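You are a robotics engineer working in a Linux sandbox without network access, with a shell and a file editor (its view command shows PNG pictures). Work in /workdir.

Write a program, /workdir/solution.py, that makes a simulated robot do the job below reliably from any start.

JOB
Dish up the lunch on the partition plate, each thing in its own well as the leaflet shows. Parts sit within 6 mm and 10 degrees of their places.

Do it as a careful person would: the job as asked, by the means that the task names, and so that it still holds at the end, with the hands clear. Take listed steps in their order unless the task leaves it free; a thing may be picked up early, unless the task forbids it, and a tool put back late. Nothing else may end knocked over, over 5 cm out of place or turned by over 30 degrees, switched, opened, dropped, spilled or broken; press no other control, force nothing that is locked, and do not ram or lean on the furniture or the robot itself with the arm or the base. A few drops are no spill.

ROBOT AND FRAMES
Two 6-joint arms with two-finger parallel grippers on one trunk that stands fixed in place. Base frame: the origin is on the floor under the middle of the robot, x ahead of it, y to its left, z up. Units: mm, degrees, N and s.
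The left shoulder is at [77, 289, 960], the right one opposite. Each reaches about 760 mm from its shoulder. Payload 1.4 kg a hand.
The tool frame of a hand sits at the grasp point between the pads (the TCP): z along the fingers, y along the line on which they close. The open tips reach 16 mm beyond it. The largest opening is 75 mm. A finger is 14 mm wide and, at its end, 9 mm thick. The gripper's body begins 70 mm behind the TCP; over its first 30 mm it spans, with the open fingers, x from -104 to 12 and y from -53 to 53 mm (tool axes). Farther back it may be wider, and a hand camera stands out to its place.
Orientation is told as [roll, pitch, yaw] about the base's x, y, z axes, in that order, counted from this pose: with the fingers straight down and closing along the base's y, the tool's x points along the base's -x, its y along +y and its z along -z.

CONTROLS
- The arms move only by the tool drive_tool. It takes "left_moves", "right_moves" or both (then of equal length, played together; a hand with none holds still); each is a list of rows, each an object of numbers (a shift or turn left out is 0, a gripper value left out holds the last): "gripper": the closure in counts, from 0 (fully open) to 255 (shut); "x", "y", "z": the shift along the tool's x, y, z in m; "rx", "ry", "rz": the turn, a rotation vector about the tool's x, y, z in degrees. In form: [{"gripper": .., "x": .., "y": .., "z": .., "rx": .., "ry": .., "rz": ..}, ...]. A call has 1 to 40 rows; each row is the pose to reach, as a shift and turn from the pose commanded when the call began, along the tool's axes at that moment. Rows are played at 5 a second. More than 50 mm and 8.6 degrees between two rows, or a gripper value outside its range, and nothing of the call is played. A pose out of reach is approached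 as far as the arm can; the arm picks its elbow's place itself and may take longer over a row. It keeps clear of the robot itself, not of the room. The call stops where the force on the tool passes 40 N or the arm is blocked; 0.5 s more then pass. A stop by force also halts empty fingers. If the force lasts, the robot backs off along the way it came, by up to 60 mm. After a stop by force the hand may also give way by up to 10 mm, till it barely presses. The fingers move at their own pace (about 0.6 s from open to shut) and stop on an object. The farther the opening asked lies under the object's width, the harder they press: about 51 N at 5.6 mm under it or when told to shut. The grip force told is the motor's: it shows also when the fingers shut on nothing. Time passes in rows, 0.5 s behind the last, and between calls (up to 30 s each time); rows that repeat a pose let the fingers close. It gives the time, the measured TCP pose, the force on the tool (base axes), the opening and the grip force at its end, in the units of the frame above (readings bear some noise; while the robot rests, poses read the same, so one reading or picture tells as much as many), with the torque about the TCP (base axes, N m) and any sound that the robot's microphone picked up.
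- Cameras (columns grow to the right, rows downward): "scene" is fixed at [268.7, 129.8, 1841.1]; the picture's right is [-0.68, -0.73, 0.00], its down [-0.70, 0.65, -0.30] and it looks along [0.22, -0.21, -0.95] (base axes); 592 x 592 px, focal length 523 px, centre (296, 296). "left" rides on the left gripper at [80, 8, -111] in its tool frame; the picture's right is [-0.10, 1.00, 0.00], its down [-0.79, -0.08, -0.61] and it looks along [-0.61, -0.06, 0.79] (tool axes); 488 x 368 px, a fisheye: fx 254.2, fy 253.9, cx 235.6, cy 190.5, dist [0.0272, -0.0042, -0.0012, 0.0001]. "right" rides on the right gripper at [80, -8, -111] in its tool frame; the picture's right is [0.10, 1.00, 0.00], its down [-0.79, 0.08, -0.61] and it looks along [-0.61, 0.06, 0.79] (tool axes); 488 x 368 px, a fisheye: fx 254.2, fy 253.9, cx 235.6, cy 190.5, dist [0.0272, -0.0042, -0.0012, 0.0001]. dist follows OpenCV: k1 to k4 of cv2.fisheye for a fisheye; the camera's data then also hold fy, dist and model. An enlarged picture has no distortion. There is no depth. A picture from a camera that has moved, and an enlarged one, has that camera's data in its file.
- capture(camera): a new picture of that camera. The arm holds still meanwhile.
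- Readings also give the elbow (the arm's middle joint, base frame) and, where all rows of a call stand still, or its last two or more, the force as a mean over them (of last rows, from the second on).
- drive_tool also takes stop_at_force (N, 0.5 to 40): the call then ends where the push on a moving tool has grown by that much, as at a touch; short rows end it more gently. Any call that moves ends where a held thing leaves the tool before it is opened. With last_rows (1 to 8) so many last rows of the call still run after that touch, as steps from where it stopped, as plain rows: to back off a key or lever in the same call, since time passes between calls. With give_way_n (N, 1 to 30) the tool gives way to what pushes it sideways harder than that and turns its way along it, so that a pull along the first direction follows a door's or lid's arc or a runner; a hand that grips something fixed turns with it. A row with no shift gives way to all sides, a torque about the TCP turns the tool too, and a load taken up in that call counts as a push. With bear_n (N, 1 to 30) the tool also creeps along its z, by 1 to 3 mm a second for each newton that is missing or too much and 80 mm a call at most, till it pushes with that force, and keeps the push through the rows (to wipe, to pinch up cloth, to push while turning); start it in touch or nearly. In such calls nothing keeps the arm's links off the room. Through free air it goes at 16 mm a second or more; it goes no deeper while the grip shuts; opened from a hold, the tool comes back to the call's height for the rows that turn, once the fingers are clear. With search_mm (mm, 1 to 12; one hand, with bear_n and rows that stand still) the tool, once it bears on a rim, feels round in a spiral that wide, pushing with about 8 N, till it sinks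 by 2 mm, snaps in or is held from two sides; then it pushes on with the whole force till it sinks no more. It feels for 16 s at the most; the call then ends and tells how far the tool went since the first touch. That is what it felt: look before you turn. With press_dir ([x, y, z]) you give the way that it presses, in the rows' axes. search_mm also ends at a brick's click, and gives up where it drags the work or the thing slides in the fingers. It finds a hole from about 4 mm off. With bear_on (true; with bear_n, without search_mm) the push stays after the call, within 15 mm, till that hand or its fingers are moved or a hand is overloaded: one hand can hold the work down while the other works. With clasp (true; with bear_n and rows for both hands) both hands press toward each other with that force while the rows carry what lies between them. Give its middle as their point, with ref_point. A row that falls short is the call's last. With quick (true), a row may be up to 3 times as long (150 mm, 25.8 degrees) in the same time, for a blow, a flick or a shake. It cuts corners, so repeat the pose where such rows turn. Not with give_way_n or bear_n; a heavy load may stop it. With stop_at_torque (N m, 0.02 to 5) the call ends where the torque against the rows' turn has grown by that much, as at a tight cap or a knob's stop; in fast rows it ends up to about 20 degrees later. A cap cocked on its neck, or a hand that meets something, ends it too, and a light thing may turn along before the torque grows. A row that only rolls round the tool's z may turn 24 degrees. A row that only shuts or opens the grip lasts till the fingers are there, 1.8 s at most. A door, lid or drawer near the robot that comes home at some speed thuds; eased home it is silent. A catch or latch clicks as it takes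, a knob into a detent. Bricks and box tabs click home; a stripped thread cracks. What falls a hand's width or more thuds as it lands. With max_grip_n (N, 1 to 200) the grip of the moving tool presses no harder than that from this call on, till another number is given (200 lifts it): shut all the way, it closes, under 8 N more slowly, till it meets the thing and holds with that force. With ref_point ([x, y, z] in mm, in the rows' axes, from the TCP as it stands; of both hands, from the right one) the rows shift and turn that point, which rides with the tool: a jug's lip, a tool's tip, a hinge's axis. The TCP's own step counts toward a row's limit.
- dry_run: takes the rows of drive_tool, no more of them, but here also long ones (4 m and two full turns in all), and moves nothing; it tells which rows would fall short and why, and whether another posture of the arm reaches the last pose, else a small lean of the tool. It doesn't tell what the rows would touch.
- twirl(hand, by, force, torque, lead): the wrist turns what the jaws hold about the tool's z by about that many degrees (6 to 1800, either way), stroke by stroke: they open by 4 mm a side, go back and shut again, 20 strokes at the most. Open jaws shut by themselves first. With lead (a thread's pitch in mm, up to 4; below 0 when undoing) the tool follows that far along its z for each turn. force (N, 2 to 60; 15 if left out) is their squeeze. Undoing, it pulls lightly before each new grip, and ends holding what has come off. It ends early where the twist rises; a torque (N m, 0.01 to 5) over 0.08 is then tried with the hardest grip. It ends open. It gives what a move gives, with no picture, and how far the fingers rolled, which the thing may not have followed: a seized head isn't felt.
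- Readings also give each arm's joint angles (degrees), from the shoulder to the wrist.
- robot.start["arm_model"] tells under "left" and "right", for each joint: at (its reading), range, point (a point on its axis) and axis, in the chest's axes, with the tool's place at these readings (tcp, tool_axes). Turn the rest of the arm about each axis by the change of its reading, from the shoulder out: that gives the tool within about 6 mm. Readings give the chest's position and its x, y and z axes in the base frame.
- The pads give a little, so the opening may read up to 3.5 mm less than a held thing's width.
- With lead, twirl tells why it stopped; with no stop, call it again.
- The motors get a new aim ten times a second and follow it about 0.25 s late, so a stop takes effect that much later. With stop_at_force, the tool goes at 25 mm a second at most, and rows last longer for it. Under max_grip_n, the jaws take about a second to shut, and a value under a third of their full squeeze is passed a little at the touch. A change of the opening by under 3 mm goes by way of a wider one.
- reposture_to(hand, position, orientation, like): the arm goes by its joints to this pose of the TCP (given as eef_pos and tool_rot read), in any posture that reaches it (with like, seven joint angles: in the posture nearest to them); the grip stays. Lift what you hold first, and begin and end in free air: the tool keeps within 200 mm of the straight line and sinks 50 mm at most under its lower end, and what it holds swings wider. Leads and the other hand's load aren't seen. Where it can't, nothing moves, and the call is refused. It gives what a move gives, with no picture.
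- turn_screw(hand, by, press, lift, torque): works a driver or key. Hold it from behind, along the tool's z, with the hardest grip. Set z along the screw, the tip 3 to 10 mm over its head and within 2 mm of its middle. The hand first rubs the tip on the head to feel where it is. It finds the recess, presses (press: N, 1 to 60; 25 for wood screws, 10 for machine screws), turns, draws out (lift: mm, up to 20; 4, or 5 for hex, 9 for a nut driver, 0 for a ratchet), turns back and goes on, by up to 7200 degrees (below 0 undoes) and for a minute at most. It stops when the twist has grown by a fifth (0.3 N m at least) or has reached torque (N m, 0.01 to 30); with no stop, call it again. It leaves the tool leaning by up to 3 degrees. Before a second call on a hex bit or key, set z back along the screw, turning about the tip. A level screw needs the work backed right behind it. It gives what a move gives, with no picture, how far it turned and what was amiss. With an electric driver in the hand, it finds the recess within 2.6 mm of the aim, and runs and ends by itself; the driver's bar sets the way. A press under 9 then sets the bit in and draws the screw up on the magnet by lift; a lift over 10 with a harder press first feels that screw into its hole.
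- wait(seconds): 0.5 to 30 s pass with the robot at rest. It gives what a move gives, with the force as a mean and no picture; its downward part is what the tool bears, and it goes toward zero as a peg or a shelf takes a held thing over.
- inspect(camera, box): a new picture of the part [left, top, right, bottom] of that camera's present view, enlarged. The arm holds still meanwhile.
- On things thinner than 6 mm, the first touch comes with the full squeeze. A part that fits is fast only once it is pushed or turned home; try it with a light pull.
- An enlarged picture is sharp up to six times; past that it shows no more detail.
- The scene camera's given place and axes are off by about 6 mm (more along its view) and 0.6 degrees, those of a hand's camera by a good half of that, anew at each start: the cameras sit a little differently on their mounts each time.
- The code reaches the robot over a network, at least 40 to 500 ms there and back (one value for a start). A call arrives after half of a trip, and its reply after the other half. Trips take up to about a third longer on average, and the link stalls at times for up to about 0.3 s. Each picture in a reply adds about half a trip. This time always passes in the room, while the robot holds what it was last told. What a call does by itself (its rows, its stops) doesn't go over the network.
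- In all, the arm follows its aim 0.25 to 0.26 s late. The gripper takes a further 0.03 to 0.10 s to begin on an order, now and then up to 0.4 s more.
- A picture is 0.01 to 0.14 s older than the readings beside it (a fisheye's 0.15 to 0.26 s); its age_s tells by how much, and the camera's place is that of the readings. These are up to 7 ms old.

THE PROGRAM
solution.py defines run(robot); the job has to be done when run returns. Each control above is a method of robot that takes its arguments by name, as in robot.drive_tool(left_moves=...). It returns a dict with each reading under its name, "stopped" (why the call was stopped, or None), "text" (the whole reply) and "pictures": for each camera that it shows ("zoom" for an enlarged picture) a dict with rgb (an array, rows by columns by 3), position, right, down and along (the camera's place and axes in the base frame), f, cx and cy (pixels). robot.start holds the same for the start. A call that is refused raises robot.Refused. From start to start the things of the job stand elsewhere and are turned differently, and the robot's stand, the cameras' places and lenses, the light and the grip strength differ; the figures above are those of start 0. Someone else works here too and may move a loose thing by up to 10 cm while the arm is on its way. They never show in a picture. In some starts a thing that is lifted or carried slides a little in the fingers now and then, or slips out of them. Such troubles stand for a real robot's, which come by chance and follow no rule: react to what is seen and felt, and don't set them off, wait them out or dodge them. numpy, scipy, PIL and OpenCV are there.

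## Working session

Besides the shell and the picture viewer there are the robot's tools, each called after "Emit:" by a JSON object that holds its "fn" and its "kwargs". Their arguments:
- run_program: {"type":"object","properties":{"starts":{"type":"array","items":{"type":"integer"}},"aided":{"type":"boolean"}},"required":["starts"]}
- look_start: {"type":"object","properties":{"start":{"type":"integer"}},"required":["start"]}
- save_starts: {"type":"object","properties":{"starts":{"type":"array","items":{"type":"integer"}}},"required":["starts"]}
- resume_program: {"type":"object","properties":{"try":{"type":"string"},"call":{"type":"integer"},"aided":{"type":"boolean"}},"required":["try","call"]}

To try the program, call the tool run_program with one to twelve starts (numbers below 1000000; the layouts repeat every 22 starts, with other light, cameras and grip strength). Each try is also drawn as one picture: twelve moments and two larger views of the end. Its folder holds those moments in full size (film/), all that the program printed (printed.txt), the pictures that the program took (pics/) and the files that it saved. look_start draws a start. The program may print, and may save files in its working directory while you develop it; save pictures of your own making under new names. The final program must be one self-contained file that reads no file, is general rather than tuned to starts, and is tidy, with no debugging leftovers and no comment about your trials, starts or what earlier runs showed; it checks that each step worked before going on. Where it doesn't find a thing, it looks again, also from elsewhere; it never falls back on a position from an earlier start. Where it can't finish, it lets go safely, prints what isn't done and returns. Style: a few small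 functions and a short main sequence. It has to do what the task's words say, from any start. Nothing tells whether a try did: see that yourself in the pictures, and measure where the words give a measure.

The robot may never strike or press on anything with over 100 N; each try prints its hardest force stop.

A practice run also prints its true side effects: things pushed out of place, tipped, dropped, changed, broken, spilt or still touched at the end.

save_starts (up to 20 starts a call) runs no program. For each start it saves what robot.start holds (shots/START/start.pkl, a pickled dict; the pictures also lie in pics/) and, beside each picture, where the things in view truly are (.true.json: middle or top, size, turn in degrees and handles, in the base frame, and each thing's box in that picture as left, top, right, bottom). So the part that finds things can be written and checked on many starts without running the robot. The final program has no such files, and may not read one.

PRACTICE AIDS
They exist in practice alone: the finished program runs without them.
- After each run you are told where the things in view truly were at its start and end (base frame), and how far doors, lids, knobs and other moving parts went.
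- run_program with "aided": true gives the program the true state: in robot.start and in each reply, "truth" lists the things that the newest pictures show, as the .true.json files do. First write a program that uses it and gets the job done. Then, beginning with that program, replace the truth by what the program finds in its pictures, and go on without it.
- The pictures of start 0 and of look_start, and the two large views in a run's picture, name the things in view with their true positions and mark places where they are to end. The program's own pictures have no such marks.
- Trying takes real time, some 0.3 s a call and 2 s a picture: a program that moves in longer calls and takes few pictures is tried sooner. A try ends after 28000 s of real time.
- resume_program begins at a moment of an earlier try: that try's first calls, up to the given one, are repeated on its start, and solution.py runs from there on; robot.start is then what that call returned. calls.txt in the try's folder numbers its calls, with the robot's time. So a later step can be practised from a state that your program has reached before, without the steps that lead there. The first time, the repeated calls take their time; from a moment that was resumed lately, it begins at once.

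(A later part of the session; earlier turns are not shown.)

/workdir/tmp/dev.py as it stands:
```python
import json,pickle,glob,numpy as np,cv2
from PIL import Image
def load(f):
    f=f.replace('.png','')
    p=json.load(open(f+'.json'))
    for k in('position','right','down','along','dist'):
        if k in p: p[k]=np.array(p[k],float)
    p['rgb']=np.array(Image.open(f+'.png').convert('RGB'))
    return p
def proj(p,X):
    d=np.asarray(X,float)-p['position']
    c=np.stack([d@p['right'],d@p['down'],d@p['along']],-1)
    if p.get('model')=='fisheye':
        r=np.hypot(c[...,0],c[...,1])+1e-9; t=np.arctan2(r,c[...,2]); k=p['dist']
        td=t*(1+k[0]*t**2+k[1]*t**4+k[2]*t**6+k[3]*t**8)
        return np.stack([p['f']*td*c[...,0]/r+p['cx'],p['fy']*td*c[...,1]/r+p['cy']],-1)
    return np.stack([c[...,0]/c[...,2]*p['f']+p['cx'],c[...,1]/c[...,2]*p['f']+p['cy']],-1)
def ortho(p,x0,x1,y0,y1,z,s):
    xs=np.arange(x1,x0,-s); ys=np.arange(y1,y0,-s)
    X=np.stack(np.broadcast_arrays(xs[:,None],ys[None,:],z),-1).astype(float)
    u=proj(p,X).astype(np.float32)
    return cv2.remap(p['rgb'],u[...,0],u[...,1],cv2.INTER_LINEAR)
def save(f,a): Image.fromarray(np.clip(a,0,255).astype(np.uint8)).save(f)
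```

```bash
cd /workdir && cat src/c_plate.py src/d_things.py
```

```text
# ---------------------------------------------------------------- the plate

TABLE_TOP, MAT_TOP, PLATE_TOP, WELL_DEPTH = 740.0, 750.0, 764.0, 10.0
PLATE_HALF = np.array([135.0, 180])
WELLS = {  # x (away from the spoon's slot), y and radius, in the plate's frame
    "dal": (99.3, 144, 27.7), "rasam": (99.3, 72, 27.7), "greens": (99.3, 0, 27.7), "curd": (99.3, -72, 27.7),
    "tumbler": (99.3, -144, 27.7), "rice": (-12.5, 0, 52.6), "spice": (25.4, -135, 29.2), "cashew": (-50.5, -135, 29.2),
    "vadai": (25.4, 135, 31.7), "cake": (-50.5, 135, 31.7), "left ball": (-112, 135, 17.7), "right ball": (-112, -135, 17.7)}
SLOT = (-112, 0)


def plate_curves():
    wells = [Curve(circle(radius, 0, x, y, int(radius)), hollow_edge) for x, y, radius in WELLS.values()]
    bend = circle(19.3, count=16)
    corners = np.vstack([np.roll(bend, -4 * k, 0)[:5] + [*(PLATE_HALF - 18) * signs, 0]
                         for k, signs in enumerate([(1, 1), (-1, 1), (-1, -1), (1, -1)])])
    border = np.vstack([np.linspace(a, b, int(norm(b - a) / 9) + 1, endpoint=False)
                        for a, b in zip(corners, np.roll(corners, -1, 0))])
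    return wells + [Curve(border[::-1], hollow_edge)]


PLATE_CURVES = plate_curves()


def level(pose):
    """The plate's pose with its height and levelness put right."""
    return shift(*pose[:2, 3], PLATE_TOP) @ turn("z", bearing(pose[:3, 0]))


def fit_plate(view, guess, tries=6):
    """The plate as one view shows it, or None."""
    found = fit_widely([view], guess, PLATE_CURVES, [9, 9, 9, 3, 3, 3], 0.75, tries, (14, 10, 7, 5, 3, 2, 2))
    return found if found.score > 0.55 and found.count > 150 else None


def steel_colour(views, plate):
    points = carry(plate, block(np.arange(-120, 121, 10), np.arange(-160, 161, 10), [0]))
    return np.median(np.vstack([view.tones(points) + view.white for view in views]), axis=0)


def search_plate(view):
    """Look for the pattern of the wells anywhere in a view. Gives the plate, or None."""
    grid = Grid((150, -400), (800, 400))
    tone, sharp = grid.seen(view, PLATE_TOP)
    rings = {radius: ndimage.maximum_filter(ring_score(grid, tone, sharp > 0, radius)[0], 7)
             for radius in {well[2] for well in WELLS.values()}}
    guesses = []
    for yaw in range(0, 360, 5):
        score = sum(rings[radius][grid.index(grid.xy[::2, ::2] + carry(turn("z", yaw), np.array([[x, y, 0]]))[0, :2])]
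                    for x, y, radius in WELLS.values())
        x, y = grid.xy[::2, ::2].reshape(-1, 2)[score.argmax()]
        guesses.append((score.max(), x, y, yaw))
    fits = [fit_plate(view, shift(x, y, PLATE_TOP) @ turn("z", yaw), 4) for _, x, y, yaw in sorted(guesses)[-4:]]
    return max(filter(None, fits), key=lambda found: found.score, default=None)


# ---------------------------------------------------------------- calibration

FINGERTIPS = [Curve(np.array([(x, side * (OPEN / 2 + 0.3 + y), z) for x, y, z in (
    (5.7, 0, 16), (5.7, 2.7, 16), (-5.5, 0, 16), (-5.5, 2.7, 16), (5.7, 0, -6), (5.7, 6.7, -6), (-23.4, 0, -6))]),
    hollow_edge, solid=True) for side in (1, -1)]


class Calibration:
    """How a hand and its camera truly stand, against what the motors read."""
    USUAL = np.r_[np.zeros(6), 0.05, 0.11, 0.5, 0.64, np.zeros(9)]
    SPREAD = np.r_[[2.5] * 6, 0.05, 0.08, 0.2, 0.2, [3.5] * 3, [0.4] * 3, [1.5] * 3]

    def __init__(self, hand, told_mount, changes=0.0):
        self.hand, self.told_mount = hand, told_mount
        self.offsets, self.sag, mount, self.base = np.split(self.USUAL + self.SPREAD * changes, [6, 10, 16])
        self.mount = told_mount @ twist(mount)

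    def tool(self, read):
        """Where the tool truly stands when the motors read that pose, or each of a stack."""
        posture, error = Posture(self.hand, read), shift(*self.base)
        for (point, axis), offset, sag, load in zip(posture.axes(), self.offsets, [0, *self.sag, 0], posture.loads()):
            joint = twist(np.concatenate([point, axis * (offset + sag * load)[..., None]], -1))
            joint[..., :3, 3] -= (joint[..., :3, :3] @ point[..., None])[..., 0]
            error = error @ joint
        return error @ read

    def reading(self, true):
        """What the motors read when the tool truly stands so."""
        read = true
        for _ in range(3):
            read = true @ inv(self.tool(read)) @ read
        return read


@dataclass
class Sighting:
    """What one picture measures in its camera's frame: the plate's pose and the place of the TCP."""
    read: np.ndarray
    plate: np.ndarray
    tcp: np.ndarray


def sight(view, plate):
    masked, view.free = view.free, np.ones_like(view.free)
    tool = fit([view], view.tool, FINGERTIPS, [5, 5, 5, 0.01, 0.01, 0.01], (10, 7, 5, 3, 2, 2))
    view.free = masked
    tcp = (inv(view.camera) @ tool.pose)[:3, 3] if tool.score > 0.5 else np.full(3, np.nan)
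    return Sighting(view.read, inv(view.camera) @ plate, tcp)


def calibrate(arms, plate):
    """Put right the calibration of these arms, and give the plate's pose, so that all sightings agree."""
    def misfit(values):
        moved, errors = plate @ twist([*values[:2], 0, 0, 0, values[2]]), [values[3:]]
        for arm, changes in zip(arms, np.split(values[3:], len(arms))):
            arm.calibration = trial = Calibration(arm.hand, arm.calibration.told_mount, changes)
            for seen, tool in zip(arm.sightings, trial.tool(np.array([seen.read for seen in arm.sightings]))):
                error = untwist(inv(tool) @ moved @ inv(trial.mount @ seen.plate)) / np.repeat([0.8, 0.22], 3)
                errors += [error / (1 + error @ error / 25) ** 0.4, np.nan_to_num(inv(trial.mount)[:3, 3] - seen.tcp)]
        return np.concatenate(errors)

    values = least_squares(misfit, np.zeros(3 + len(arms) * len(Calibration.USUAL)), ftol=1e-3, max_nfev=15).x
    misfit(values)
    return plate @ twist([*values[:2], 0, 0, 0, values[2]])


# ---------------------------------------------------------------- the things

def likeness(tones, colour):
    spread = np.array([0.42, 0.05, 0.05]) + np.abs(colour) * [0, 0.12, 0.3]
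    return np.exp((tones - np.float32(colour)) ** 2 @ np.float32(-0.5 / spread ** 2))


@dataclass(eq=False)
class Kind:
    """A sort of thing. Its frame has z up and its origin in the middle of its underside."""
    name: str
    colour: tuple  # of its patch, against steel
    patch: np.ndarray  # points on its upper face
    curves: list
    radius: float
    height: float
    face: float  # the height of its round outline
    grips: np.ndarray  # poses of the tool in its frame
    width: float  # between the fingers
    opening: float  # to reach round it
    squeeze: float
    length: float = 0.0  # along y, beyond the radius

    def body(self):
        ring = lathe((0.8 * self.radius, 0), (self.radius, self.face), (0.7 * self.radius, self.height))[::2]
        return np.vstack([ring + [0, y, 0] for y in {-self.length, 0, self.length}])

    def middle(self, pose):
        return pose[:3, 3] + pose[:3, 2] * self.height / 2


def grip(height, tilt, depth):
    """The tool, leaning by `tilt`, on a body's axis at `height`, with the fingertips `depth` below that."""
    sin, cos = abs(np.sin(np.radians(tilt))), abs(np.cos(np.radians(tilt)))
    x = max(0.0, 6 - depth / (sin + cos))
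    z = max(0.0, 16 - (depth - (6 - x) * sin) / cos)
    return shift(z=height) @ turn("y", -tilt) @ DOWN @ shift(-x * np.sign(tilt), 0, -z)


def grips(height, depth, tilts=(-25, -12, 0, 10, 20, 25, 30, 35, 40, 45, 50)):
    return np.array([grip(height, tilt, depth) for tilt in tilts])


def side_grips(height, tilts, across=0.0, along=-6.0):
    return shift(z=height) @ turn("y", -np.array(tilts)) @ DOWN @ shift(across, 0, along)


def disc(inner, outer, z):
    return lathe(*((radius, z) for radius in np.linspace(inner, outer, 4)))


def pillow(radius, bulge, height):
    """A round, flat body with a rounded edge."""
    return lathe(*((radius - bulge + bulge * np.cos(angle), height / 2 * (1 + np.sin(angle)))
                   for angle in np.linspace(-np.pi / 2, np.pi / 2, 9)))


def rim(radius, z, clarity=0.9):
    return Curve(circle(radius, z, count=64), bright_line, clarity, elevations=(0, 90))


def cup(name, colour, radius, face, depth):
    return Kind(name, colour, disc(3, 17, face - 6), [rim(radius, face)], 29, face + 0.7, face,
                grips(face - 1, depth), width=57, opening=73, squeeze=25)


def sweet(name, colour, bulge, height):
    return Kind(name, colour, disc(9, 20, height - 4), [Curve(pillow(26.8, bulge, height), any_edge, 0.8, solid=True)],
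                27, height, height / 2, grips(height / 2, height / 2 - 2.5), width=53, opening=69, squeeze=14)


DAL = cup("dal cup", (-0.65, 0.29, 1.15), 27.55, 37.6, 16)
RASAM = cup("rasam cup", (-0.77, 0.56, 0.29), 27.55, 37.6, 16)
GREENS = cup("greens cup", (-0.78, -0.26, 0.41), 27.55, 37.6, 16)
CURD = cup("curd cup", (0.08, -0.01, 0), 27.55, 37.6, 16)
SPICE = cup("spice powder cup", (-0.33, 0.21, 0.31), 28.1, 25, 11.5)
CASHEW = cup("cashew cup", (-0.03, 0.12, 0.3), 28.1, 25, 11.5)
VADAI = sweet("vadai", (-0.15, 0.25, 0.5), 11.5, 19)
CAKE = sweet("jaggery cake", (-0.57, 0.3, 0.16), 3.5, 16)
SPHERE, PAPER_CASE = pillow(15.8, 15.8, 32), lathe((11.9, 0), (17, 13))
BALL = Kind(
    "sesame ball", (-0.66, 0.05, 0.03), disc(2, 10, 20),
    [Curve(SPHERE[SPHERE[:, 2] > 13], dark_edge, 0.55, solid=True),
     Curve(np.vstack([SPHERE, PAPER_CASE]), colour_edge, 0.55, solid=True)],
    17, 32, 16, grips(16, 8), width=32, opening=49, squeeze=12)
RICE = Kind(
    "rice bowl", (0.05, 0, 0.02), disc(5, 38, 35), [rim(56.8, 41.3, 0.8), Curve(circle(47.7, 30.5), any_edge, 0.4)],
    58, 42, 41, np.concatenate([shift(0, side * 55.5, 38) @ turn("x", -side * 12) @ grips(0, 6) for side in (1, -1)]),
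    width=2, opening=20, squeeze=200)
TUMBLER = Kind(
    "tumbler", (-0.28, 0.04, 0.02), disc(3, 17, 70),
    [rim(28, 75.2), Curve(lathe((21.3, 0), (22.8, 2), (27.6, 74.8)), faint_edge, 0.8, solid=True, elevations=(-90, 35)),
     Curve(circle(21.3), faint_edge, 0.8, elevations=(-90, 0))],
    29, 75.5, 75,
    np.concatenate([grips(72, 15, (-35, -20, 0, 10, 20, 30, 40, 50)), side_grips(60, (-65, -50, 55, 60, 65, 70)),
                    side_grips(38, (-130, -110, -90, -70, -50, 70, 90, 110, 120, 130)), side_grips(16, (120, 130, 135)),
                    side_grips(11, range(132, 145, 3), -2.5, -10.5)]),
    width=52, opening=71, squeeze=25)
HANDLE = shift(0, -18, 8)  # where the spoon is held
SPOON = Kind(
    "spoon", (-0.46, -0.35, -0.34), block((-3, 0, 3), np.arange(-55, 1, 5), [11]),
    [Curve(block((-5.6, 5.6), (-63, 8.8), (1.3, 12.9)), blue_edge, 0.8, solid=True),
     Curve(circle(1, 7.6) * [14.2, 19.7, 1] + [0, 44, 0], any_edge, 0.7)],
    11, 15, 8, np.concatenate([HANDLE @ turn("z", yaw) @ grips(1, 5, (-15, 0, 15, 25, 35, 45)) for yaw in (90, -90)]),
    width=11, opening=40, squeeze=25, length=53)

LYING = shift(z=25.7) @ turn("y", 86) @ shift(z=-36)  # the tumbler on its side, its mouth toward +x


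@dataclass(eq=False)
class Thing:
    kind: Kind
    well: np.ndarray  # its place in the plate's frame
    under: object = None  # the thing that it is to be stacked on
    pose: np.ndarray = None
    seat: np.ndarray = None  # where it was last set down, in the plate's frame
    score: float = 0.0  # how clearly it was last seen
    placed: bool = False

    def middle(self):
        return self.kind.middle(self.pose)


def lunch():
    """The leaflet's steps, in their order."""
    steps = [(DAL, "dal"), (RASAM, "rasam"), (GREENS, "greens"), (CURD, "curd"), (TUMBLER, "tumbler"), (RICE, "rice"),
             (SPICE, "spice"), (CASHEW, "cashew"), (VADAI, "vadai"), (CAKE, "cake")]
    things = [Thing(kind, shift(*WELLS[well][:2], -WELL_DEPTH)) for kind, well in steps]
    things += [Thing(under.kind, under.well @ shift(z=under.kind.height), under) for under in things[-2:]]
    things += [Thing(SPOON, shift(*SLOT, -WELL_DEPTH))]
    return things + [Thing(BALL, shift(*WELLS[well][:2], -WELL_DEPTH)) for well in ("left ball", "right ball")]


# ---------------------------------------------------------------- finding things

def is_lying(kind, pose):
    return kind is TUMBLER and slant(pose) > 45


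def best_views(views, kind, pose, count=3):
    """The sharpest of the views that have the thing in sight."""
    outline = carry(pose, circle(min(kind.radius, 30), kind.face, count=12))
    worth = [sharpness(view.camera[:3, 3] - outline[0]) * max(len(view.tones(outline)) - 7, 0) for view in views]
    return [views[k] for k in np.argsort(worth)[::-1][:count] if worth[k] > max(0.3, 0.25 * max(worth))]


def colour_match(views, kind, pose):
    patch = kind.middle(pose) + disc(8, 20, 0) if is_lying(kind, pose) else carry(pose, kind.patch)
    tones = np.vstack([view.tones(patch) for view in views])
    weight = 0.15 if kind is TUMBLER else 0.5  # bare steel mirrors what is round it
    return likeness(tones.mean(0), kind.colour) ** weight if len(tones) else 0.0


def ball_axis(views, middle):
    """Which way a ball's paper case faces, by where it covers the dark ball."""
    ways = np.random.default_rng(0).normal(size=(600, 3))
    ways = np.vstack([UP, ways / norm(ways, axis=1, keepdims=True)])
    votes = 10.0 * (np.arange(len(ways)) == 0)
    for view in views:
        eye = view.camera[:3, 3] - middle
        facing = ways[ways @ eye > 0.45 * norm(eye)]
        (light,), (free,) = view.sample(view.pixels(middle + 15.8 * facing)[None])
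        light = np.log(light).mean(-1)
        votes += (ways @ facing.T < -0.15) @ (free * np.clip((light - np.percentile(light, 25) - 0.42) / 0.15, -1, 1))
    return ways[votes.argmax()]


def fit_resting(views, kind, guess):
    """Fit a thing near a guessed pose, in each way that it may rest there."""
    if kind is SPOON:
        starts = [guess, guess @ shift(y=-27) @ turn("z", 180) @ shift(y=27)]
        fits = [fit_widely(views, start, kind.curves, [6, 6, 2, 1, 1, 8], 0.9, 3) for start in starts]
    elif is_lying(kind, guess):
        ground = shift(*kind.middle(guess)) @ turn("z", bearing(guess[:3, 2])) @ shift(z=-25.7)
        fits = [fit_widely(views, ground @ turn("z", yaw) @ LYING, kind.curves, [8, 8, 3, 1, 1, 9], 1.0, 10)
                for yaw in (0, 180)]
    elif kind is BALL:
        fits, axis = [Fit(guess, 0.0, 0)], UP
        for _ in range(3):
            start = shift(*kind.middle(fits[0].pose)) @ turn("z", bearing(axis)) @ turn("y", np.degrees(np.arccos(axis[2])))
            fits = [fit(views, start @ shift(z=-kind.face), kind.curves, [12, 12, 6] + [0.01 if axis[2] == 1 else 4] * 3)]
            axis = ball_axis(views, kind.middle(fits[0].pose))
    else:
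        face, down = shift(*carry(guess, UP[None] * kind.face)[0]), shift(z=-kind.face)
        fits = [fit(views, face @ down, kind.curves, [12, 12, 6, 0.01, 0.01, 0.01])]
        for tilt, first, enough in (min(18, 500 / kind.radius), 0, 1.03), (20, 45, 0.7):
            for yaw in range(first, 360, 90) if 0.15 < max(found.score for found in fits) < enough else ():
                fits.append(fit(views, face @ turn("z", yaw) @ turn("y", tilt) @ down, kind.curves, [12, 12, 6, 10, 10, 1]))
                fits[-1].score -= 0.08
    return max(fits, key=lambda found: found.score)


def examine(views, kind, guess):
    """The fit of a thing near a guessed pose, scored by its edges, its colour and its height."""
    views = best_views(views, kind, guess)
    if not views:
        return Fit(guess, 0.0, 0)
    found = fit_resting(views, kind, guess)
    sunk = max(TABLE_TOP - 6 - carry(found.pose, kind.body())[:, 2].min(), 0)
    found.score *= colour_match(views, kind, found.pose) * np.exp(-(sunk / 10) ** 2)
    return found


class Scan:
    """Maps over a patch of the table that tell where each kind of thing may be."""

    def __init__(self, views, grid):
        self.views, self.grid, self.layers = views, grid, {}

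    def layer(self, z):
        """For each view: the cells that it shows well, their colours at that height, and how sharp they are."""
        if z not in self.layers:
            windows = [self.grid.window(view.camera[:2, 3] + [60, 0], 330) for view in self.views]
            self.layers[z] = [(cells, *self.grid.seen(view, z, cells)) for view, cells in zip(self.views, windows)
                              if min(self.grid.xy[cells].shape[:2]) > 10]
        return self.layers[z]

    def blend(self, z, rate):
        """The mean over the views, the sharpest counting most, of what `rate` makes of each."""
        total, weight = np.zeros((2, *self.grid.xy.shape[:2]))
        for cells, tone, sharp in self.layer(z):
            score, sure = rate(tone, sharp > 0)
            total[cells] += score * (sure * sharp) ** 2
            weight[cells] += (sure * sharp) ** 2
        return total / (weight + 0.005)

    def shade(self, z, colour):
        return self.blend(z, lambda tone, free: (likeness(tone, colour), free))

    def round_places(self, kind, zones):
        """Where a ring of the thing's size has its colour inside."""
        def rate(tone, free):
            ring, share = ring_score(self.grid, tone, free, kind.radius - 1)
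            patch = abs(self.grid.kernel(kind.radius)) <= 0.6 * kind.radius
            colour = correlate(tone * free[..., None], patch) / np.maximum(correlate(free, patch), 1)[..., None]
            return cv2.dilate(ring * likeness(colour, kind.colour), np.ones((3, 3))), share > 0.7

        floors = TABLE_TOP, MAT_TOP, PLATE_TOP
        scores = [cv2.GaussianBlur(self.blend(round((floor + kind.face) / 4) * 4, rate), (0, 0), 1) for floor in floors]
        return [shift(*xy, floors[np.argmax(scores, 0)[self.grid.index(xy)]])
                for zone in zones for xy in self.grid.peaks(np.max(scores, 0) * zone - 0.03, 20, 5)]

    def long_places(self, colour, z, half_width, half_length, zones):
        """Where, and which way, a bar of that colour lies between two stretches of another."""
        match = self.shade(z, colour)
        yaws, scores = np.arange(0, 180, 15), []
        for yaw in yaws:
            at = self.grid.kernel(half_length + half_width + 20) * np.exp(-1j * np.radians(yaw))
            bars = [(abs(at.real) < half_length) & (abs(at.imag - side * (half_width + 14)) < (6 if side else half_width))
                    for side in (0, 1, -1)]
            inside, left, right = (correlate(match, bar / bar.sum()) for bar in bars)
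            scores.append(inside - np.maximum(left, right))
        return [shift(*xy) @ turn("z", yaws[np.argmax(scores, 0)[self.grid.index(xy)]])
                for zone in zones for xy in self.grid.peaks(np.max(scores, 0) * zone - 0.1, 40, 3)]

    def guesses(self, kind, zones):
        """The likeliest poses of a thing in each of the zones, which are masks over the grid."""
        if kind is SPOON:
            return [place @ turn("z", 90) @ shift(0, 27, MAT_TOP)
                    for place in self.long_places(kind.colour, MAT_TOP + 8, 6, 33, zones)]
        lying = self.long_places((0, 0, 0.01), TABLE_TOP + 36, 20, 30, zones) if kind is TUMBLER else []
        return self.round_places(kind, zones) + [place @ shift(z=TABLE_TOP + 3) @ LYING for place in lying]


def overlap(kind, pose, other):
    apart = abs(kind.middle(pose) - other.middle())
    return norm(apart[:2]) < 0.75 * (kind.radius + other.kind.radius) and apart[2] < 0.35 * (kind.height + other.kind.height)
```

```bash
cd /workdir && cat src/e_plan.py src/f_arm.py
```

```text
# ---------------------------------------------------------------- obstacles

@dataclass
class Box:
    """An obstacle that stands on the origin of its pose: a box with rounded upright edges."""
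    pose: np.ndarray
    half: tuple  # of the rectangle between the middles of its round corners
    radius: float
    height: float

    def distance(self, points):
        x, y, z = np.moveaxis(carry(inv(self.pose), points), -1, 0)
        side = np.hypot(np.maximum(abs(x) - self.half[0], 0), np.maximum(abs(y) - self.half[1], 0)) - self.radius
        return np.maximum(side, abs(z - self.height / 2) - self.height / 2)


def thing_box(kind, pose):
    return Box(pose, (0, kind.length), kind.radius, kind.height)


def slab(top):
    return Box(np.eye(4), (2000, 2000), 100, top)


ROBOT = [Box(np.eye(4), (148, 600), 20, 852)] + [Box(shift(*at[:2]), (0, 0), 50, 1030) for at in SHOULDERS.values()]
MAROON, LEAF, BASIN_BLUE, PAPER = (-0.85, 0.34, -0.01), (-0.57, -0.28, 0.48), (-0.6, -0.37, -0.26), (0.15, 0, 0)


def patch_points(grid, mask):
    """The points of a mask's large patches."""
    labels, _ = ndimage.label(ndimage.binary_opening(mask))
    return grid.xy[(labels > 0) & (np.bincount(labels.ravel())[labels] > 300)]


def find_mat(scan):
    points = patch_points(scan.grid, scan.shade(MAT_TOP, MAROON) + scan.shade(MAT_TOP, LEAF) > 0.3)
    if not len(points):
        raise Mishap("the mat is not in sight")
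    frame = turn("z", (cv2.minAreaRect(points.astype(np.float32))[2] + 45) % 90 - 45)
    low, high = np.percentile(points @ frame[:2, :2], [0.1, 99.9], axis=0)
    return Box(frame @ shift(*(low + high) / 2), (high - low) / 2, 0, MAT_TOP)


def find_basin(scan):
    """The blue basin on the left, and the laundry in it."""
    points = patch_points(scan.grid, scan.shade(MAT_TOP + 38, BASIN_BLUE) > 0.2)
    if not len(points):
        return []
    rows = np.unique(points[:, 0])
    middle = shift((rows[0] + rows[-1]) / 2, np.median([points[points[:, 0] == x, 1].min() for x in rows]) + 130)
    return [Box(middle, (200, 110), 20, 794), Box(middle, (160, 70), 20, 850)]


def find_leaflet(scan, mat):
    """The leaflet, by the straight edge of its foot beyond the mat."""
    paper = scan.shade(TABLE_TOP, PAPER)
    places = block(mat.half[0] + np.arange(-10, 120, 3), np.arange(-450, 0, 12), [TABLE_TOP], [0], [0], np.arange(-14, 15, 2))
    feet, strip = mat.pose @ twist(places), block([0], np.arange(-205, 206, 10), [0])
    rise = sum(np.sign(x) * paper[scan.grid.index(carry(feet, strip + [x, 0, 0]))].sum(-1) for x in (-9, -3, 3, 9))
    return Box(feet[rise.argmax()] @ turn("y", 15) @ shift(60, 0, -30), (40, 200), 20, 360)


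# ---------------------------------------------------------------- choosing how to grip and where to look from

REGRIP = 6.0  # the cost of one more pick and place


def fingertips(opening):
    return block((-7, 7), np.outer((1, -1), (opening / 2, opening / 2 + 9)).ravel(), (16,))


def hand_points(opening):
    """Points all over a hand, and how much more room than the fingers each is to have."""
    fingers = [fingertips(opening) - [0, 0, z] for z in (0, 14)]
    for corners in finger(opening, 1), finger(opening, -1):
        fingers += [corners, (corners[4:] + corners[:-4]) / 2]
    body = [block(np.linspace(-104, 12, 5), np.linspace(-53, 53, 5), (-70,)), block((-104, -45, 12), (-53, 53), (-100, -170)),
            carry(shift(88, 0, -123) @ turn("y", -38), block((-12, 12), (-22, 0, 22), (-13, 13))),
            block((35, 55), (-22, 22), (-108,))]
    fingers, body = np.vstack(fingers), np.vstack(body)
    return np.vstack([fingers, body]), np.repeat([0, 9], [len(fingers), len(body)])


def effort(arm, tools, opening, boxes):
    """What speaks against each of these poses of the tool: strain, leaning, and want of room."""
    strain = np.maximum(*(arm.strain(shift(z=rise) @ tools) for rise in (0, 40)))
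    in_reach = strain <= 1.15
    cost = 3 * strain ** 2 + 100 * np.maximum(strain - 1, 0) + 1000 * ~in_reach + 0.8 * (1 + tools[..., 2, 2])
    points, room = hand_points(opening)
    points = carry(tools[in_reach], points)
    for box in boxes:
        near = box.distance(tools[in_reach][:, :3, 3]) < 190
        crowding = np.zeros(len(near))
        crowding[near] = 4 * np.exp(np.minimum((room - box.distance(points[near])).max(-1) / 3.5, 5))
        cost[in_reach] += crowding
    return cost


def variants(kind, picking):
    """The turns of the tool round a thing that leave it the same hold, and what each costs."""
    if kind is not SPOON:
        return turn("z", np.arange(0, 360, 10)), np.zeros(36)
    yaws, rolls = block(range(-45, 46, 15), range(-10, 11, 5)).T if picking else np.zeros((2, 1))
    return HANDLE @ turn("z", yaws) @ turn("y", rolls) @ inv(HANDLE), (yaws / 30) ** 2


def grip_costs(table, arm, thing, pose, holds):
    """For each hold on the thing at that pose: the best pose of the tool, and its cost."""
    kind, floor, picking = thing.kind, table.floor(thing.kind, pose), pose is thing.pose
    boxes = table.boxes(but=thing) + [slab(floor - 8)] + ([] if picking else table.boxes_to_come(before=thing))
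    turns, cost = variants(kind, picking)
    tools = pose @ turns[:, None] @ holds
    lift = np.maximum(floor - carry(tools, fingertips(kind.opening))[..., 2].min(-1), 0)
    tools[..., 2, 3] += lift
    cost = cost[:, None] + effort(arm, tools, kind.opening, boxes) + 8 * tools[..., 2, 1] ** 2 + (lift - lift.min()) ** 2 / 4
    return tools[cost.argmin(0), np.arange(len(holds))], cost.min(0)


def rests(table, thing):
    """Where, in the plate's frame, a thing can be put down for a new grip."""
    kind = thing.kind
    places = [shift(x, side * y) for x, y in ((-72, 74), (42, 72), (-100, 95)) for side in (1, -1)]
    places += [shift(*WELLS["rice"][:2], -WELL_DEPTH)]
    if is_lying(kind, thing.pose):
        places = [places[-1] @ turn("z", yaw) @ LYING for yaw in range(0, 360, 15)]
    elif kind is SPOON:
        places = [shift(*SLOT) @ turn("z", yaw) for yaw in range(0, 360, 30)]
    elif kind is RICE:
        places = []
    return [place for place in places if all(
        box.distance(carry(table.plate @ place, kind.body())).min() > 5 for box in table.thing_boxes(but=thing))]


def plan(table, thing, early):
    """The first leg of the cheapest way to the thing's well: the arm, its grip, and where the thing is to go.

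    If it is too early for the well, that leg ends at a rest.
    """
    for places in [thing.well], [thing.well, *rests(table, thing)]:
        options = [[grip_costs(table, arm, thing, pose, thing.kind.grips) for arm in table.arms]
                   for pose in [thing.pose, *table.plate @ np.array(places)]]
        costs = np.array([[cost for _, cost in option] for option in options])
        legs = costs[:, None] + costs + REGRIP
        steps, onward = legs.min((2, 3)), np.where(np.arange(len(costs)) == 1, 0, np.inf)
        for _ in range(2):
            onward[2:] = (steps + onward).min(1)[2:]
        onward[1] += 1000 * early
        total, stop = (steps[0] + onward).min(), (steps[0] + onward).argmin()
        if total < 2 * REGRIP:
            break
    if total > 80:
        raise Mishap("no grip has room and is in reach")
    hand, grip_ = np.unravel_index(legs[0, stop].argmin(), legs.shape[2:])
    return table.arms[hand], options[0][hand][0][grip_], places[stop - 1]


def viewpoint(arm, point, spin, boxes):
    """The pose of the tool, spun so about its own axis, whose camera best shows that point, and its cost."""
    lens = arm.calibration.mount[:3, 3] + np.outer((200, 225, 255, 300, 360), turn("y", -18)[:3, 2])
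    leans = turn("z", bearing(point - SHOULDERS[arm.hand])) @ turn("y", -np.arange(0, 51, 5))
    tools = np.concatenate([shift(*point) @ leans @ DOWN @ turn("z", spin) @ shift(*-seen) for seen in lens])
    cameras = (tools @ arm.calibration.mount)[:, :3, 3]
    costs = effort(arm, tools, OPEN, boxes + [slab(825)]) - 3 * sharpness(cameras - point)
    return tools[costs.argmin()], costs.min()


# ---------------------------------------------------------------- moving

def glide(hand, start, goal, pace):
    """Poses from start to goal, round the shoulder, easing in and out, at most `pace` mm apart."""
    ends = []
    for pose in start, goal:
        out = pose[:3, 3] - SHOULDERS[hand]
        roll, pitch, yaw = Rotation.from_matrix((pose @ DOWN)[:3, :3]).as_euler("xyz", degrees=True)
        ends.append(np.array([norm(out[:2]), bearing(out), out[2], roll, pitch, wrap(yaw - bearing(out))]))
    way = ends[1] - ends[0]
    length = norm([way[0], np.radians(way[1]) * max(ends[0][0], ends[1][0]), way[2]])
    angle = norm(way[3:5]) + abs(way[1] + way[5])
    shares = np.linspace(0, 1, int(1.5 * max(length, 5 * angle) / pace) + 2)[1:]
    radius, azimuth, z, roll, pitch, yaw = (ends[0] + np.outer(shares ** 2 * (3 - 2 * shares), way)).T
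    return (shift(*SHOULDERS[hand]) @ turn("z", azimuth) @ twist(np.outer(radius, np.eye(6)[0]) + np.outer(z, np.eye(6)[2]))
            @ turn("z", yaw) @ turn("y", pitch) @ turn("x", roll) @ DOWN)


class Arm:
    """One arm with its hand and camera. Its methods take and give true poses, not those that the motors read."""

    def __init__(self, robot, hand):
        self.robot, self.hand, self.side = robot, hand, np.sign(SHOULDERS[hand][1])
        self.note(robot.start)
        self.aim, self.white, self.sightings = self.read, np.zeros(3, np.float32), []
        self.thing = self.hold = None  # what it holds, and the tool's pose in the frame of that
        self.origin = None  # the tool's pose when it took hold
        self.calibration = Calibration(hand, inv(self.read) @ told_camera(robot.start["pictures"][hand]))

    def note(self, reply):
        self.read = tool_pose(reply[self.hand + "_eef_pos"], *reply[self.hand + "_tool_rot"])
        self.opening = reply[self.hand + "_grip_width"]

    def tool(self):
        return self.calibration.tool(self.read)

    def strain(self, tools):
        return Posture(self.hand, self.calibration.reading(tools)).strain()

    def drive(self, aims, opening=None, **options):
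        """Play poses, as the motors are to read them."""
        for first in range(0, len(aims), 40):
            part = aims[first:first + 40]
            rows = [dict(zip(("x", "y", "z", "rx", "ry", "rz"), (untwist(inv(self.aim) @ aim) / np.repeat([1000, 1], 3)).tolist()))
                    for aim in part]
            if opening is not None:
                rows[0]["gripper"] = round(255 * (1 - opening / OPEN))
            self.play(rows, part[-1], options)

    def play(self, rows, aim, options):
        try:
            reply = self.robot.drive_tool(**{self.hand + "_moves": rows}, **options)
        except self.robot.Refused as refusal:
            raise Mishap(str(refusal)) from refusal
        self.note(reply)
        fell_short = "out of reach" in reply["text"] and gap(self.read, aim)[0] > 5
        self.aim = self.read if reply["stopped"] or fell_short else aim
        if self.thing:
            self.thing.pose = self.tool() @ inv(self.hold)
        if reply["stopped"]:
            if "left the tool" in reply["stopped"]:
                self.thing = None
            raise Mishap(reply["stopped"])

    def set_fingers(self, opening, squeeze=200):
        self.drive([self.aim] * 2, opening, max_grip_n=squeeze)

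    def within_reach(self, tools, limit=1.0):
        """The poses, each drawn in toward the shoulder as far as it takes."""
        inward, pulls = -Posture(self.hand, tools).out, np.arange(0, 100, 2.0)
        drawn = twist(np.multiply.outer(pulls, np.c_[inward, 0 * inward])) @ tools
        return drawn[(np.maximum(self.strain(drawn), limit) + pulls[:, None] / 1000).argmin(0), np.arange(len(tools))]

    def path(self, *corners):
        pace = 32 if self.thing is None else 20
        return self.within_reach(np.concatenate([glide(self.hand, *ends, pace) for ends in zip(corners, corners[1:])]))

    def travel(self, goal, boxes, opening=None):
        """Up, across as low as leaves room, and down."""
        start, points = self.calibration.tool(self.aim), hand_points(max(self.opening, opening or 0))[0]
        if self.thing:
            points = np.vstack([points, carry(inv(self.hold), self.thing.kind.body())])
        routes = []
        for height in np.arange(min(start[2, 3], goal[2, 3], 960), 961, 12):
            ends = [shift(z=max(height - pose[2, 3], 0)) @ pose for pose in (start, goal)]
            swept = carry(self.path(*ends), points)
            routes.append((min(box.distance(swept).min() for box in boxes), ends))
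            if routes[-1][0] > 18:
                break
        ends = max(routes, key=lambda route: route[0])[1]
        self.drive(self.calibration.reading(self.path(start, *ends, goal, goal, goal)), opening)

    def reach(self, goal, **options):
        """A short, direct move. The aim leads by as much as the soft joints now trail it."""
        aim = self.calibration.reading(self.within_reach(goal[None], 1.2)[0]) @ inv(self.read) @ self.aim
        self.drive(glide(self.hand, self.aim, aim, 10), **options)

    def lower(self, goal):
        """Gently to a pose where it may touch."""
        thing = self.thing
        try:
            self.reach(goal, stop_at_force=25)
        except Mishap:
            if self.thing is not thing or gap(self.tool(), goal)[0] > 5:
                raise

    def settle(self, goal):
        for _ in range(3):
            if gap(self.tool(), goal)[0] > 0.8:
                self.reach(goal)

    def view(self):
        """A picture, taken with the arm at rest."""
        for _ in range(3):
            picture = self.robot.capture(camera=self.hand)["pictures"][self.hand]
            before, self.read = self.read, told_camera(picture) @ inv(self.calibration.told_mount)
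            if gap(before, self.read)[0] < 1.2:
                break
        return View(picture, self)
```

```bash
cd /workdir && cat exp/dev.py; cat show.sh brief.sh; cat tmp/ed.py; cat tmp/lib.py
```

```text
# ================================================================ development only
import pickle, time, traceback
np.set_printoptions(suppress=True, precision=1, linewidth=200)
LOG, NAMES = [], {'dal c':'dal cup','rasam':'rasam cup','green':'greens cup','curd ':'curd cup','small':'tumbler','rice ':'rice bowl','spice':'spice powder cup','cashe':'cashew cup','vadai':'vadai','jagge':'jaggery cake','sesam':'sesame ball','blue-':'spoon'}
class S: table=None; stage=''; truth=None; calls=0; clock=0
class Proxy:
    def __init__(s, robot): s.robot, s.start, s.Refused = robot, robot.start, robot.Refused; S.truth = robot.start.get('truth')
    def snap(s):
        T = S.table
        return dict(stage=S.stage, call=S.calls, plate=None if T is None else T.plate, things=[] if T is None else [(t.kind.name, t.pose, t.placed) for t in T.things],
                    holds={} if T is None else {a.hand: (a.thing.kind.name, a.hold) for a in T.arms if a.thing})
    def drive_tool(s, **kw):
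        r = s.robot.drive_tool(**kw); S.calls += 1; S.clock = r['clock']
        odd = [l for l in r['text'].split('\n') if l and not l.startswith(('stopped in', 'left_', 'right_', 'chest', 'clock', 'truth', 'left joints', 'right joints', 'stops so far'))]
        if odd: print('      !!', S.calls, S.stage, str(odd)[:400])
        LOG.append(dict(s.snap(), kw=kw, r={k: v for k, v in r.items() if k not in ('pictures',)}))
        return r
    def capture(s, camera):
        r = s.robot.capture(camera=camera); S.calls += 1; S.truth = r.get('truth', S.truth)
        LOG.append(dict(s.snap(), hand=camera, pic=r['pictures'][camera], opening={a.hand: a.opening for a in S.table.arms}[camera], truth=r.get('truth')))
        return r
def true_of(thing):
    if not S.truth or thing.pose is None: return ''
    P = [t for t in S.truth if 'plate' in t['name']]; C = [t for t in S.truth if NAMES.get(t['name'][:5]) == thing.kind.name]
    if not P or not C: return ''
    W = S.table.plate @ inv(shift(*P[0]['centre'][:2], 764) @ turn('z', P[0]['yaw'] + 90))
    d = [thing.middle() - carry(W, np.array([t['centre']]))[0] for t in C]; i = np.argmin(norm(d, axis=1))
    return f"err {d[i]} t{C[i]['tilt']}"
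def show(thing): return 'None' if thing.pose is None else f"{thing.score:.2f} {thing.middle()} t{slant(thing.pose):.0f} {true_of(thing)}"
def traced(owner, name, after):
    f = owner[name] if isinstance(owner, dict) else getattr(owner, name)
    def g(*a, **k):
        old, S.stage = S.stage, S.stage + '/' + name
        try:
            r = f(*a, **k); after(r, *a); return r
        finally: S.stage = old
    owner.__setitem__(name, g) if isinstance(owner, dict) else setattr(owner, name, g)
def say(*a): print(f'[{S.calls} {S.clock:.0f}s]', *a)
def angles(T): return Rotation.from_matrix((T @ DOWN)[:3, :3]).as_euler('xyz', degrees=True)
G = globals()
traced(Table, '__init__', lambda r, t, robot: setattr(S, 'table', t))
traced(Table, 'survey', lambda r, t: [say('plate', untwist(t.plate), [(a.hand, len(a.sightings), a.calibration.offsets) for a in t.arms])] + [print('   ', x.kind.name, show(x)) for x in t.things])
traced(Table, 'locate', lambda r, t, x, *a: say('located', x.kind.name, show(x), *(('off', x.kind.middle(inv(t.plate @ x.well) @ x.pose) - UP * x.kind.height / 2, 'OK' if t.in_place(x) else 'NOT') if r and t.on_plate(x.pose) else ())))
traced(Table, 'update', lambda r, t, v, x: r or say('  not seen', x.kind.name))
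traced(Table, 'inspect', lambda r, t: say('inspected', [x.kind.name for x in t.things if not x.placed]))
traced(G, 'recover', lambda *a: None)
traced(G, 'aim', lambda r, t, a, x, tool: say('  aim', r[:3, 3] - tool[:3, 3]))
traced(Table, 'sweep', lambda r, *a: say('sweep'))
traced(Table, 'refit_plate', lambda r, *a: r or say('plate refit failed'))
traced(G, 'plan', lambda r, t, x: say('  plan', r[0].hand, r[1][:3, 3], angles(r[1]), 'well' if r[2] is x.well else f'rest {r[2][:3, 3]} {bearing(r[2][:3, 2]):.0f}'))
traced(G, 'pick', lambda r, *a: None)
traced(G, 'put', lambda r, *a: None)
traced(G, 'let_go', lambda r, a: None)
traced(G, 'check_hold', lambda r, a, v: say('  hold', a.opening, carry(inv(a.hold), UP[None] * a.thing.kind.height / 2)[0], show(a.thing)))
_run = run
def run(robot):
    t0 = time.time()
    try: _run(Proxy(robot))
    except Exception: print(traceback.format_exc())
    T = S.table
    pickle.dump(dict(log=LOG, start={k: v for k, v in robot.start.items()}, cal={a.hand: dict(a.calibration.__dict__) for a in T.arms}, white={a.hand: a.white for a in T.arms},
                     furniture=[b.__dict__ for b in T.furniture], mat=T.mat and T.mat.__dict__), open('log.pkl', 'wb'))
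    say('end, real %.0fs cpu %.0fs' % (time.time() - t0, time.process_time()))
    if S.truth:
        last = {}
        for e in LOG[-60:]:
            if e.get('truth'): last.update({n: [t for t in e['truth'] if t['name'] == n] for n in {t['name'] for t in e['truth']}})
        P = last['partition plate'][0]; P = shift(*P['centre'][:2], 764) @ turn('z', P['yaw'] + 90)
        for x in T.things:
            C = [t for n in last for t in last[n] if NAMES.get(n[:5]) == x.kind.name]
            if C:
                d = [carry(inv(P @ x.well), np.array([t['centre']]))[0] - UP * x.kind.height / 2 for t in C]; i = np.argmin(norm(d, axis=1))
                print('FINAL', x.kind.name, d[i], 'tilt', C[i]['tilt'], 'yaw %.0f' % wrap(C[i]['yaw'] + 90 - bearing(P[:3, 0])) if x.kind is SPOON else '', 'BAD' if norm(d[i]) > 5 or C[i]['tilt'] > 8 else '')
    print('\n' * 3000)
#!/bin/sh
grep -v '^$' /workdir/runs/$1/printed.txt -h | cut -c1-${2:-220}
#!/bin/sh
# brief.sh RUNDIR : only the unusual lines
grep -v '^$' /workdir/runs/$1/printed.txt -h | grep -v '  hold \|  aim \|^    \w.* [01]\.[89]. \[\|^    \w.* 1\... \[\|plan .* well$\| OK$\|FINAL.* $' | grep -v 'located.* \(0\.[7-9]\|1\.\).*t[0-9]*$' | cut -c1-${2:-170}
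def sub(f,a,b):
    f=[p for p in __import__('glob').glob('/workdir/src/*.py') if p.split('/')[-1].startswith(f)][0] if len(f)==1 else f
    s=open(f).read(); assert s.count(a)==1,(f,a,s.count(a)); open(f,'w').write(s.replace(a,b))
import glob,sys,pickle,time,json
for f in sorted(glob.glob('/workdir/src/*.py')): exec(compile(open(f).read(),f,'exec'))
from PIL import Image
np.set_printoptions(suppress=True,precision=2,linewidth=200)
def save(f,a): Image.fromarray(np.clip(a,0,255).astype(np.uint8)).save(f)
def rd(e): return tool_pose(e['r'][e['hand']+'_eef_pos'],*e['r'][e['hand']+'_tool_rot'])
def told(e):
    p=e['pic']; return inv(rd(e))@twist(np.r_[p['position'],Rotation.from_matrix(np.stack([p['right'],p['down'],p['along']],1)).as_rotvec(degrees=True)])
from types import SimpleNamespace as NS
def mkview(e,cal): return View(e['pic'],NS(read=rd(e),opening=e['r'][e['hand']+'_grip_width'],calibration=cal,white=np.zeros(3,np.float32)))
def true_plate(truth):
    t=[t for t in truth if 'plate' in t['name']][0]; return shift(*t['centre'][:2],764)@turn('z',t['yaw']+90)
def draw(v,pose,curves,im=None,k=2,col=(0,255,255)):
    if im is None: im=cv2.resize(v.lens['rgb'],None,fx=k,fy=k,interpolation=cv2.INTER_CUBIC)
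    for c in curves:
        for u in v.pixels(carry(pose,c.trace(v,pose)[0])):
            if abs(u).max()<3000: cv2.circle(im,tuple(((u+.5)*k*16-8).astype(int).tolist()),12,col,-1,cv2.LINE_AA,4)
    return im
def sheet(f,ims,cols):
    ims=list(ims)
    while len(ims)%cols: ims.append(ims[0]*0)
    save(f,np.vstack([np.hstack(ims[i:i+cols]) for i in range(0,len(ims),cols)]))
def loadrun(s):
    D=pickle.load(open(f'runs/008_start{s}/log.pkl','rb')); D['cal'],plate=pickle.load(open(f'tmp/cal{s}.pkl','rb'))
    D['plate']=plate; D['W']=plate@inv(true_plate(D['truth']))
    for e in D['log']: e['v']=mkview(e,D['cal'][e['hand']])
    for h in SHOULDERS:
        V=[e['v'] for e in D['log'] if e['hand']==h]; w=steel_colour(V[:13],plate)
        for v in V: v.white=w
    return D
NAMES={'dal c':'dal','rasam':'rasam','green':'greens','curd ':'curd','small':'tumbler','rice ':'rice','spice':'spice','cashe':'cashew','vadai':'vadai','jagge':'cake','sesam':'ball','blue-':'spoon'}
def crop(v,centre,half,size=200):
    u=v.pixels(np.array([centre],float))[0]; w=half*v.lens['f']/norm(centre-v.camera[:3,3]); k=size/2/w
    A=np.array([[k,0,size/2-k*u[0]],[0,k,size/2-k*u[1]]])
    return cv2.warpAffine(v.lens['rgb'],A,(size,size),flags=cv2.INTER_CUBIC),A
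def over(im,A,v,pose,curves,col=(0,255,255)):
    for c in curves:
        for p in v.pixels(carry(pose,c.trace(v,pose)[0])): cv2.circle(im,tuple((A@[*p,1]*16).astype(int).tolist()),10,col,-1,cv2.LINE_AA,4)
    return im
def now(e):
    t=e['thing']; c=[x for x in e['truth'] if x['name']==t['name']]
    return min(c,key=lambda x:norm(np.array(x['centre'])-t['centre'])) if c else t
KN={'dal':DAL,'rasam':RASAM,'greens':GREENS,'curd':CURD,'tumbler':TUMBLER,'rice':RICE,'spice':SPICE,'cashew':CASHEW,'vadai':VADAI,'cake':CAKE,'ball':BALL,'spoon':SPOON}
BYNAME={k.name:k for k in KN.values()}
def load(run):
    D=pickle.load(open(f'/workdir/runs/{run}/log.pkl','rb')); D['C']={}
    for h,c in D['cal'].items(): D['C'][h]=Calibration.__new__(Calibration); D['C'][h].__dict__.update(c)
    D['caps']=[e for e in D['log'] if 'pic' in e]
    return D
def vw(D,e):
    c=D['C'][e['hand']]; return View(e['pic'],NS(read=told_camera(e['pic'])@inv(c.told_mount),opening=e['opening'],calibration=c,white=D['white'][e['hand']]))
def truths(e,key): return [t for t in e['truth'] if NAMES.get(t['name'][:5])==key]
def frameW(e): return e['plate']@inv(true_plate(e['truth'])) if any('plate' in t['name'] for t in e['truth']) else None
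def lying_truth(t): return shift(*t['centre'])@turn('z',t['yaw']-90)@turn('y',t['tilt'])@shift(z=-37.5)
def setviews(o):
    D=dict(white=o['white'],C={})
    for h,c in o['C'].items(): D['C'][h]=Calibration.__new__(Calibration); D['C'][h].__dict__.update(c)
    return [vw(D,e) for e in o['views']]
def table_at(D,call):
    e=[e for e in D['log'] if e['call']>=call][0]; T=Table(NS(start=D['start'])); T.plate=e['plate']
    for a in T.arms: a.calibration=D['C'][a.hand]; a.white=D['white'][a.hand]
    for x,(n,p,placed) in zip(T.things,e['things']): x.pose,x.placed=p,placed
    T.furniture=[Box(**b) for b in D['furniture']]; T.mat=Box(**D['mat']); return T
def angles(T): return Rotation.from_matrix((T @ DOWN)[:3, :3]).as_euler('xyz', degrees=True).round().astype(int)
```

```bash
cd /workdir && cat tmp/t51.py; echo ------; cat tmp/t44.py; echo -----; cat tmp/mkhold.py; ls -la tmp/*.pkl; ls runs | tail -30; df -h /workdir | tail -1
```

```text
exec(open('tmp/lib.py').read())
H=pickle.load(open('tmp/holds.pkl','rb')); R={}
for o in H:
    kind=BYNAME[o['name']]; key=[k for k in KN if KN[k] is kind][0]
    V=setviews(o); E=o['views']; l=E[-1]; tool=inv(l['plate'])@V[-1].tool
    if not any('plate' in t['name'] for t in l['truth']): continue
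    mid=lambda hold: carry(tool@inv(hold),UP[None]*kind.height/2)[0]
    C=[(carry(inv(true_plate(l['truth'])),np.array([t['centre']]))[0],t['tilt']) for t in truths(l,key)]
    c,tl=min(C,key=lambda c:norm(c[0]-mid(l['after'][1])))
    h0=E[1]['before'][1]; Z=turn('z',bearing(tool[:3,1])-90)[:3,:3]
    if abs(slant(tool@inv(h0))-tl)>8 or kind is RICE: continue
    under=[Thing(kind,None,pose=p) for n,p,placed in l['things'] if n==kind.name and placed and key in('vadai','cake')]
    v=V[-1].without(under); g=v.tool@inv(h0); row=[]
    F=[Fit(g,0,0)]
    for tl_ in (0.3,1.5):
        f=fit_widely([v],g,kind.curves,[3,3,3,tl_,tl_,3],PLAIN,8); F.append(f)
        ray=kind.middle(f.pose)-v.camera[:3,3]; ray/=norm(ray); d=kind.middle(f.pose)-kind.middle(g); Wt=np.array([1/1.5,1/1.5,1/3])**2
        F.append(Fit(shift(*-ray*(ray*Wt@d)/(ray*Wt@ray+1/9))@f.pose,f.score,0))
    for f in F:
        h=inv(f.pose)@v.tool; e=(mid(h)-c)@Z; row.append([f.score,norm(e[:2]),abs(e[2]),abs(slant(tool@inv(h))-tl)])
    R.setdefault('cups' if key in('dal','rasam','greens','curd') else 'dishes' if key in('spice','cashew') else key,[]).append(row)
for n,r in R.items():
    r=np.array(r); print(n,len(r))
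    for k in range(5): print('   ',k,'score %.2f %.2f | xy %.1f %.1f | z %.1f %.1f | t %.1f %.1f'%(r[:,k,0].min(),np.median(r[:,k,0]),*[f(r[:,k,j]) for j in(1,2,3) for f in(np.mean,np.max)]),'gain of free max %.2f'%(r[:,4,0]-r[:,k,0]).max())
------
exec(open('tmp/lib.py').read())
H=pickle.load(open('tmp/holds.pkl','rb')); R={}
for o in H:
    kind=BYNAME[o['name']]; key=[k for k in KN if KN[k] is kind][0]
    if key not in sys.argv[1].split(','): continue
    V=setviews(o); E=o['views']; l=E[-1]; tool=inv(l['plate'])@V[-1].tool
    if not any('plate' in t['name'] for t in l['truth']): continue
    mid=lambda hold: carry(tool@inv(hold),UP[None]*kind.height/2)[0]
    C=[(carry(inv(true_plate(l['truth'])),np.array([t['centre']]))[0],t['tilt']) for t in truths(l,key)]
    c,tl=min(C,key=lambda c:norm(c[0]-mid(l['after'][1])))
    Z=turn('z',bearing(tool[:3,1])-90)[:3,:3]
    hs=[E[1]['before'][1]]+[e['after'][1] for e in E[1:]]
    R.setdefault(key,[]).append(f"{o['run'][4:]:8s}{l['call']:5d} lean {slant(tool@DOWN):3.0f} tilt {tl:2d} | "+' | '.join('%4.1f %4.1f %4.1f t%2.0f'%(*((mid(h)-c)@Z),slant(tool@inv(h))) for h in hs))
for n in R:
    print(n); [print('  ',x) for x in R[n]]
-----
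# per pick-and-put: the views (aim, lifted, over the place) and holds: tmp/holds.pkl
exec(open('tmp/lib.py').read())
out=[]
for run in sys.argv[1:]:
    D=load(run); L=D['log']; cur=None
    for i,e in enumerate(L):
        if 'pic' not in e or (i+1<len(L) and 'pic' in L[i+1]) or i+1>=len(L): continue
        rec=dict(pic=e['pic'],hand=e['hand'],opening=e['opening'],truth=e['truth'],plate=L[i+1]['plate'],call=e['call'],stage=e['stage'],before=e['holds'].get(e['hand']),after=L[i+1]['holds'].get(e['hand']),things=e['things'],things_after=L[i+1]['things'])
        if e['stage'].endswith('/aim'): cur=[rec]
        elif cur and e['stage'].endswith(('/pick','/put')): cur.append(rec)
        elif cur:
            if len(cur)>=4 and cur[-1]['after']: out.append(dict(run=run,views=cur,C=D['cal'],white=D['white'],name=cur[1]['before'][0]))
            cur=None
pickle.dump(out,open('tmp/holds.pkl','wb')); print(len(out))
-rw-r--r-- 1 agent agent      1439 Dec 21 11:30 tmp/cal0.pkl
-rw-r--r-- 1 agent agent      1439 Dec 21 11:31 tmp/cal11.pkl
-rw-r--r-- 1 agent agent      1439 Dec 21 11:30 tmp/cal2.pkl
-rw-r--r-- 1 agent agent      1439 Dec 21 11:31 tmp/cal6.pkl
-rw-r--r-- 1 agent agent      1439 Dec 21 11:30 tmp/cal7.pkl
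-rw-r--r-- 1 agent agent      1439 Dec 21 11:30 tmp/cal9.pkl
-rw-r--r-- 1 agent agent 204364779 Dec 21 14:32 tmp/holds.pkl
-rw-r--r-- 1 agent agent 114983466 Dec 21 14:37 tmp/lying.pkl
-rw-r--r-- 1 agent agent 211848620 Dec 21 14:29 tmp/set.pkl
-rw-r--r-- 1 agent agent  34614528 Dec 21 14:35 tmp/set_ball.pkl
002_start1
003_start16
004_start16
005_start10
005_start13
006_start16
006_start8
007_start13
008_start0
008_start11
008_start2
008_start6
008_start7
008_start9
009_start0
010_start0
011_start8
012_start8
013_start1
013_start10
013_start2
013_start8
/dev/vda        252G  4.3G   77G   6% /
```

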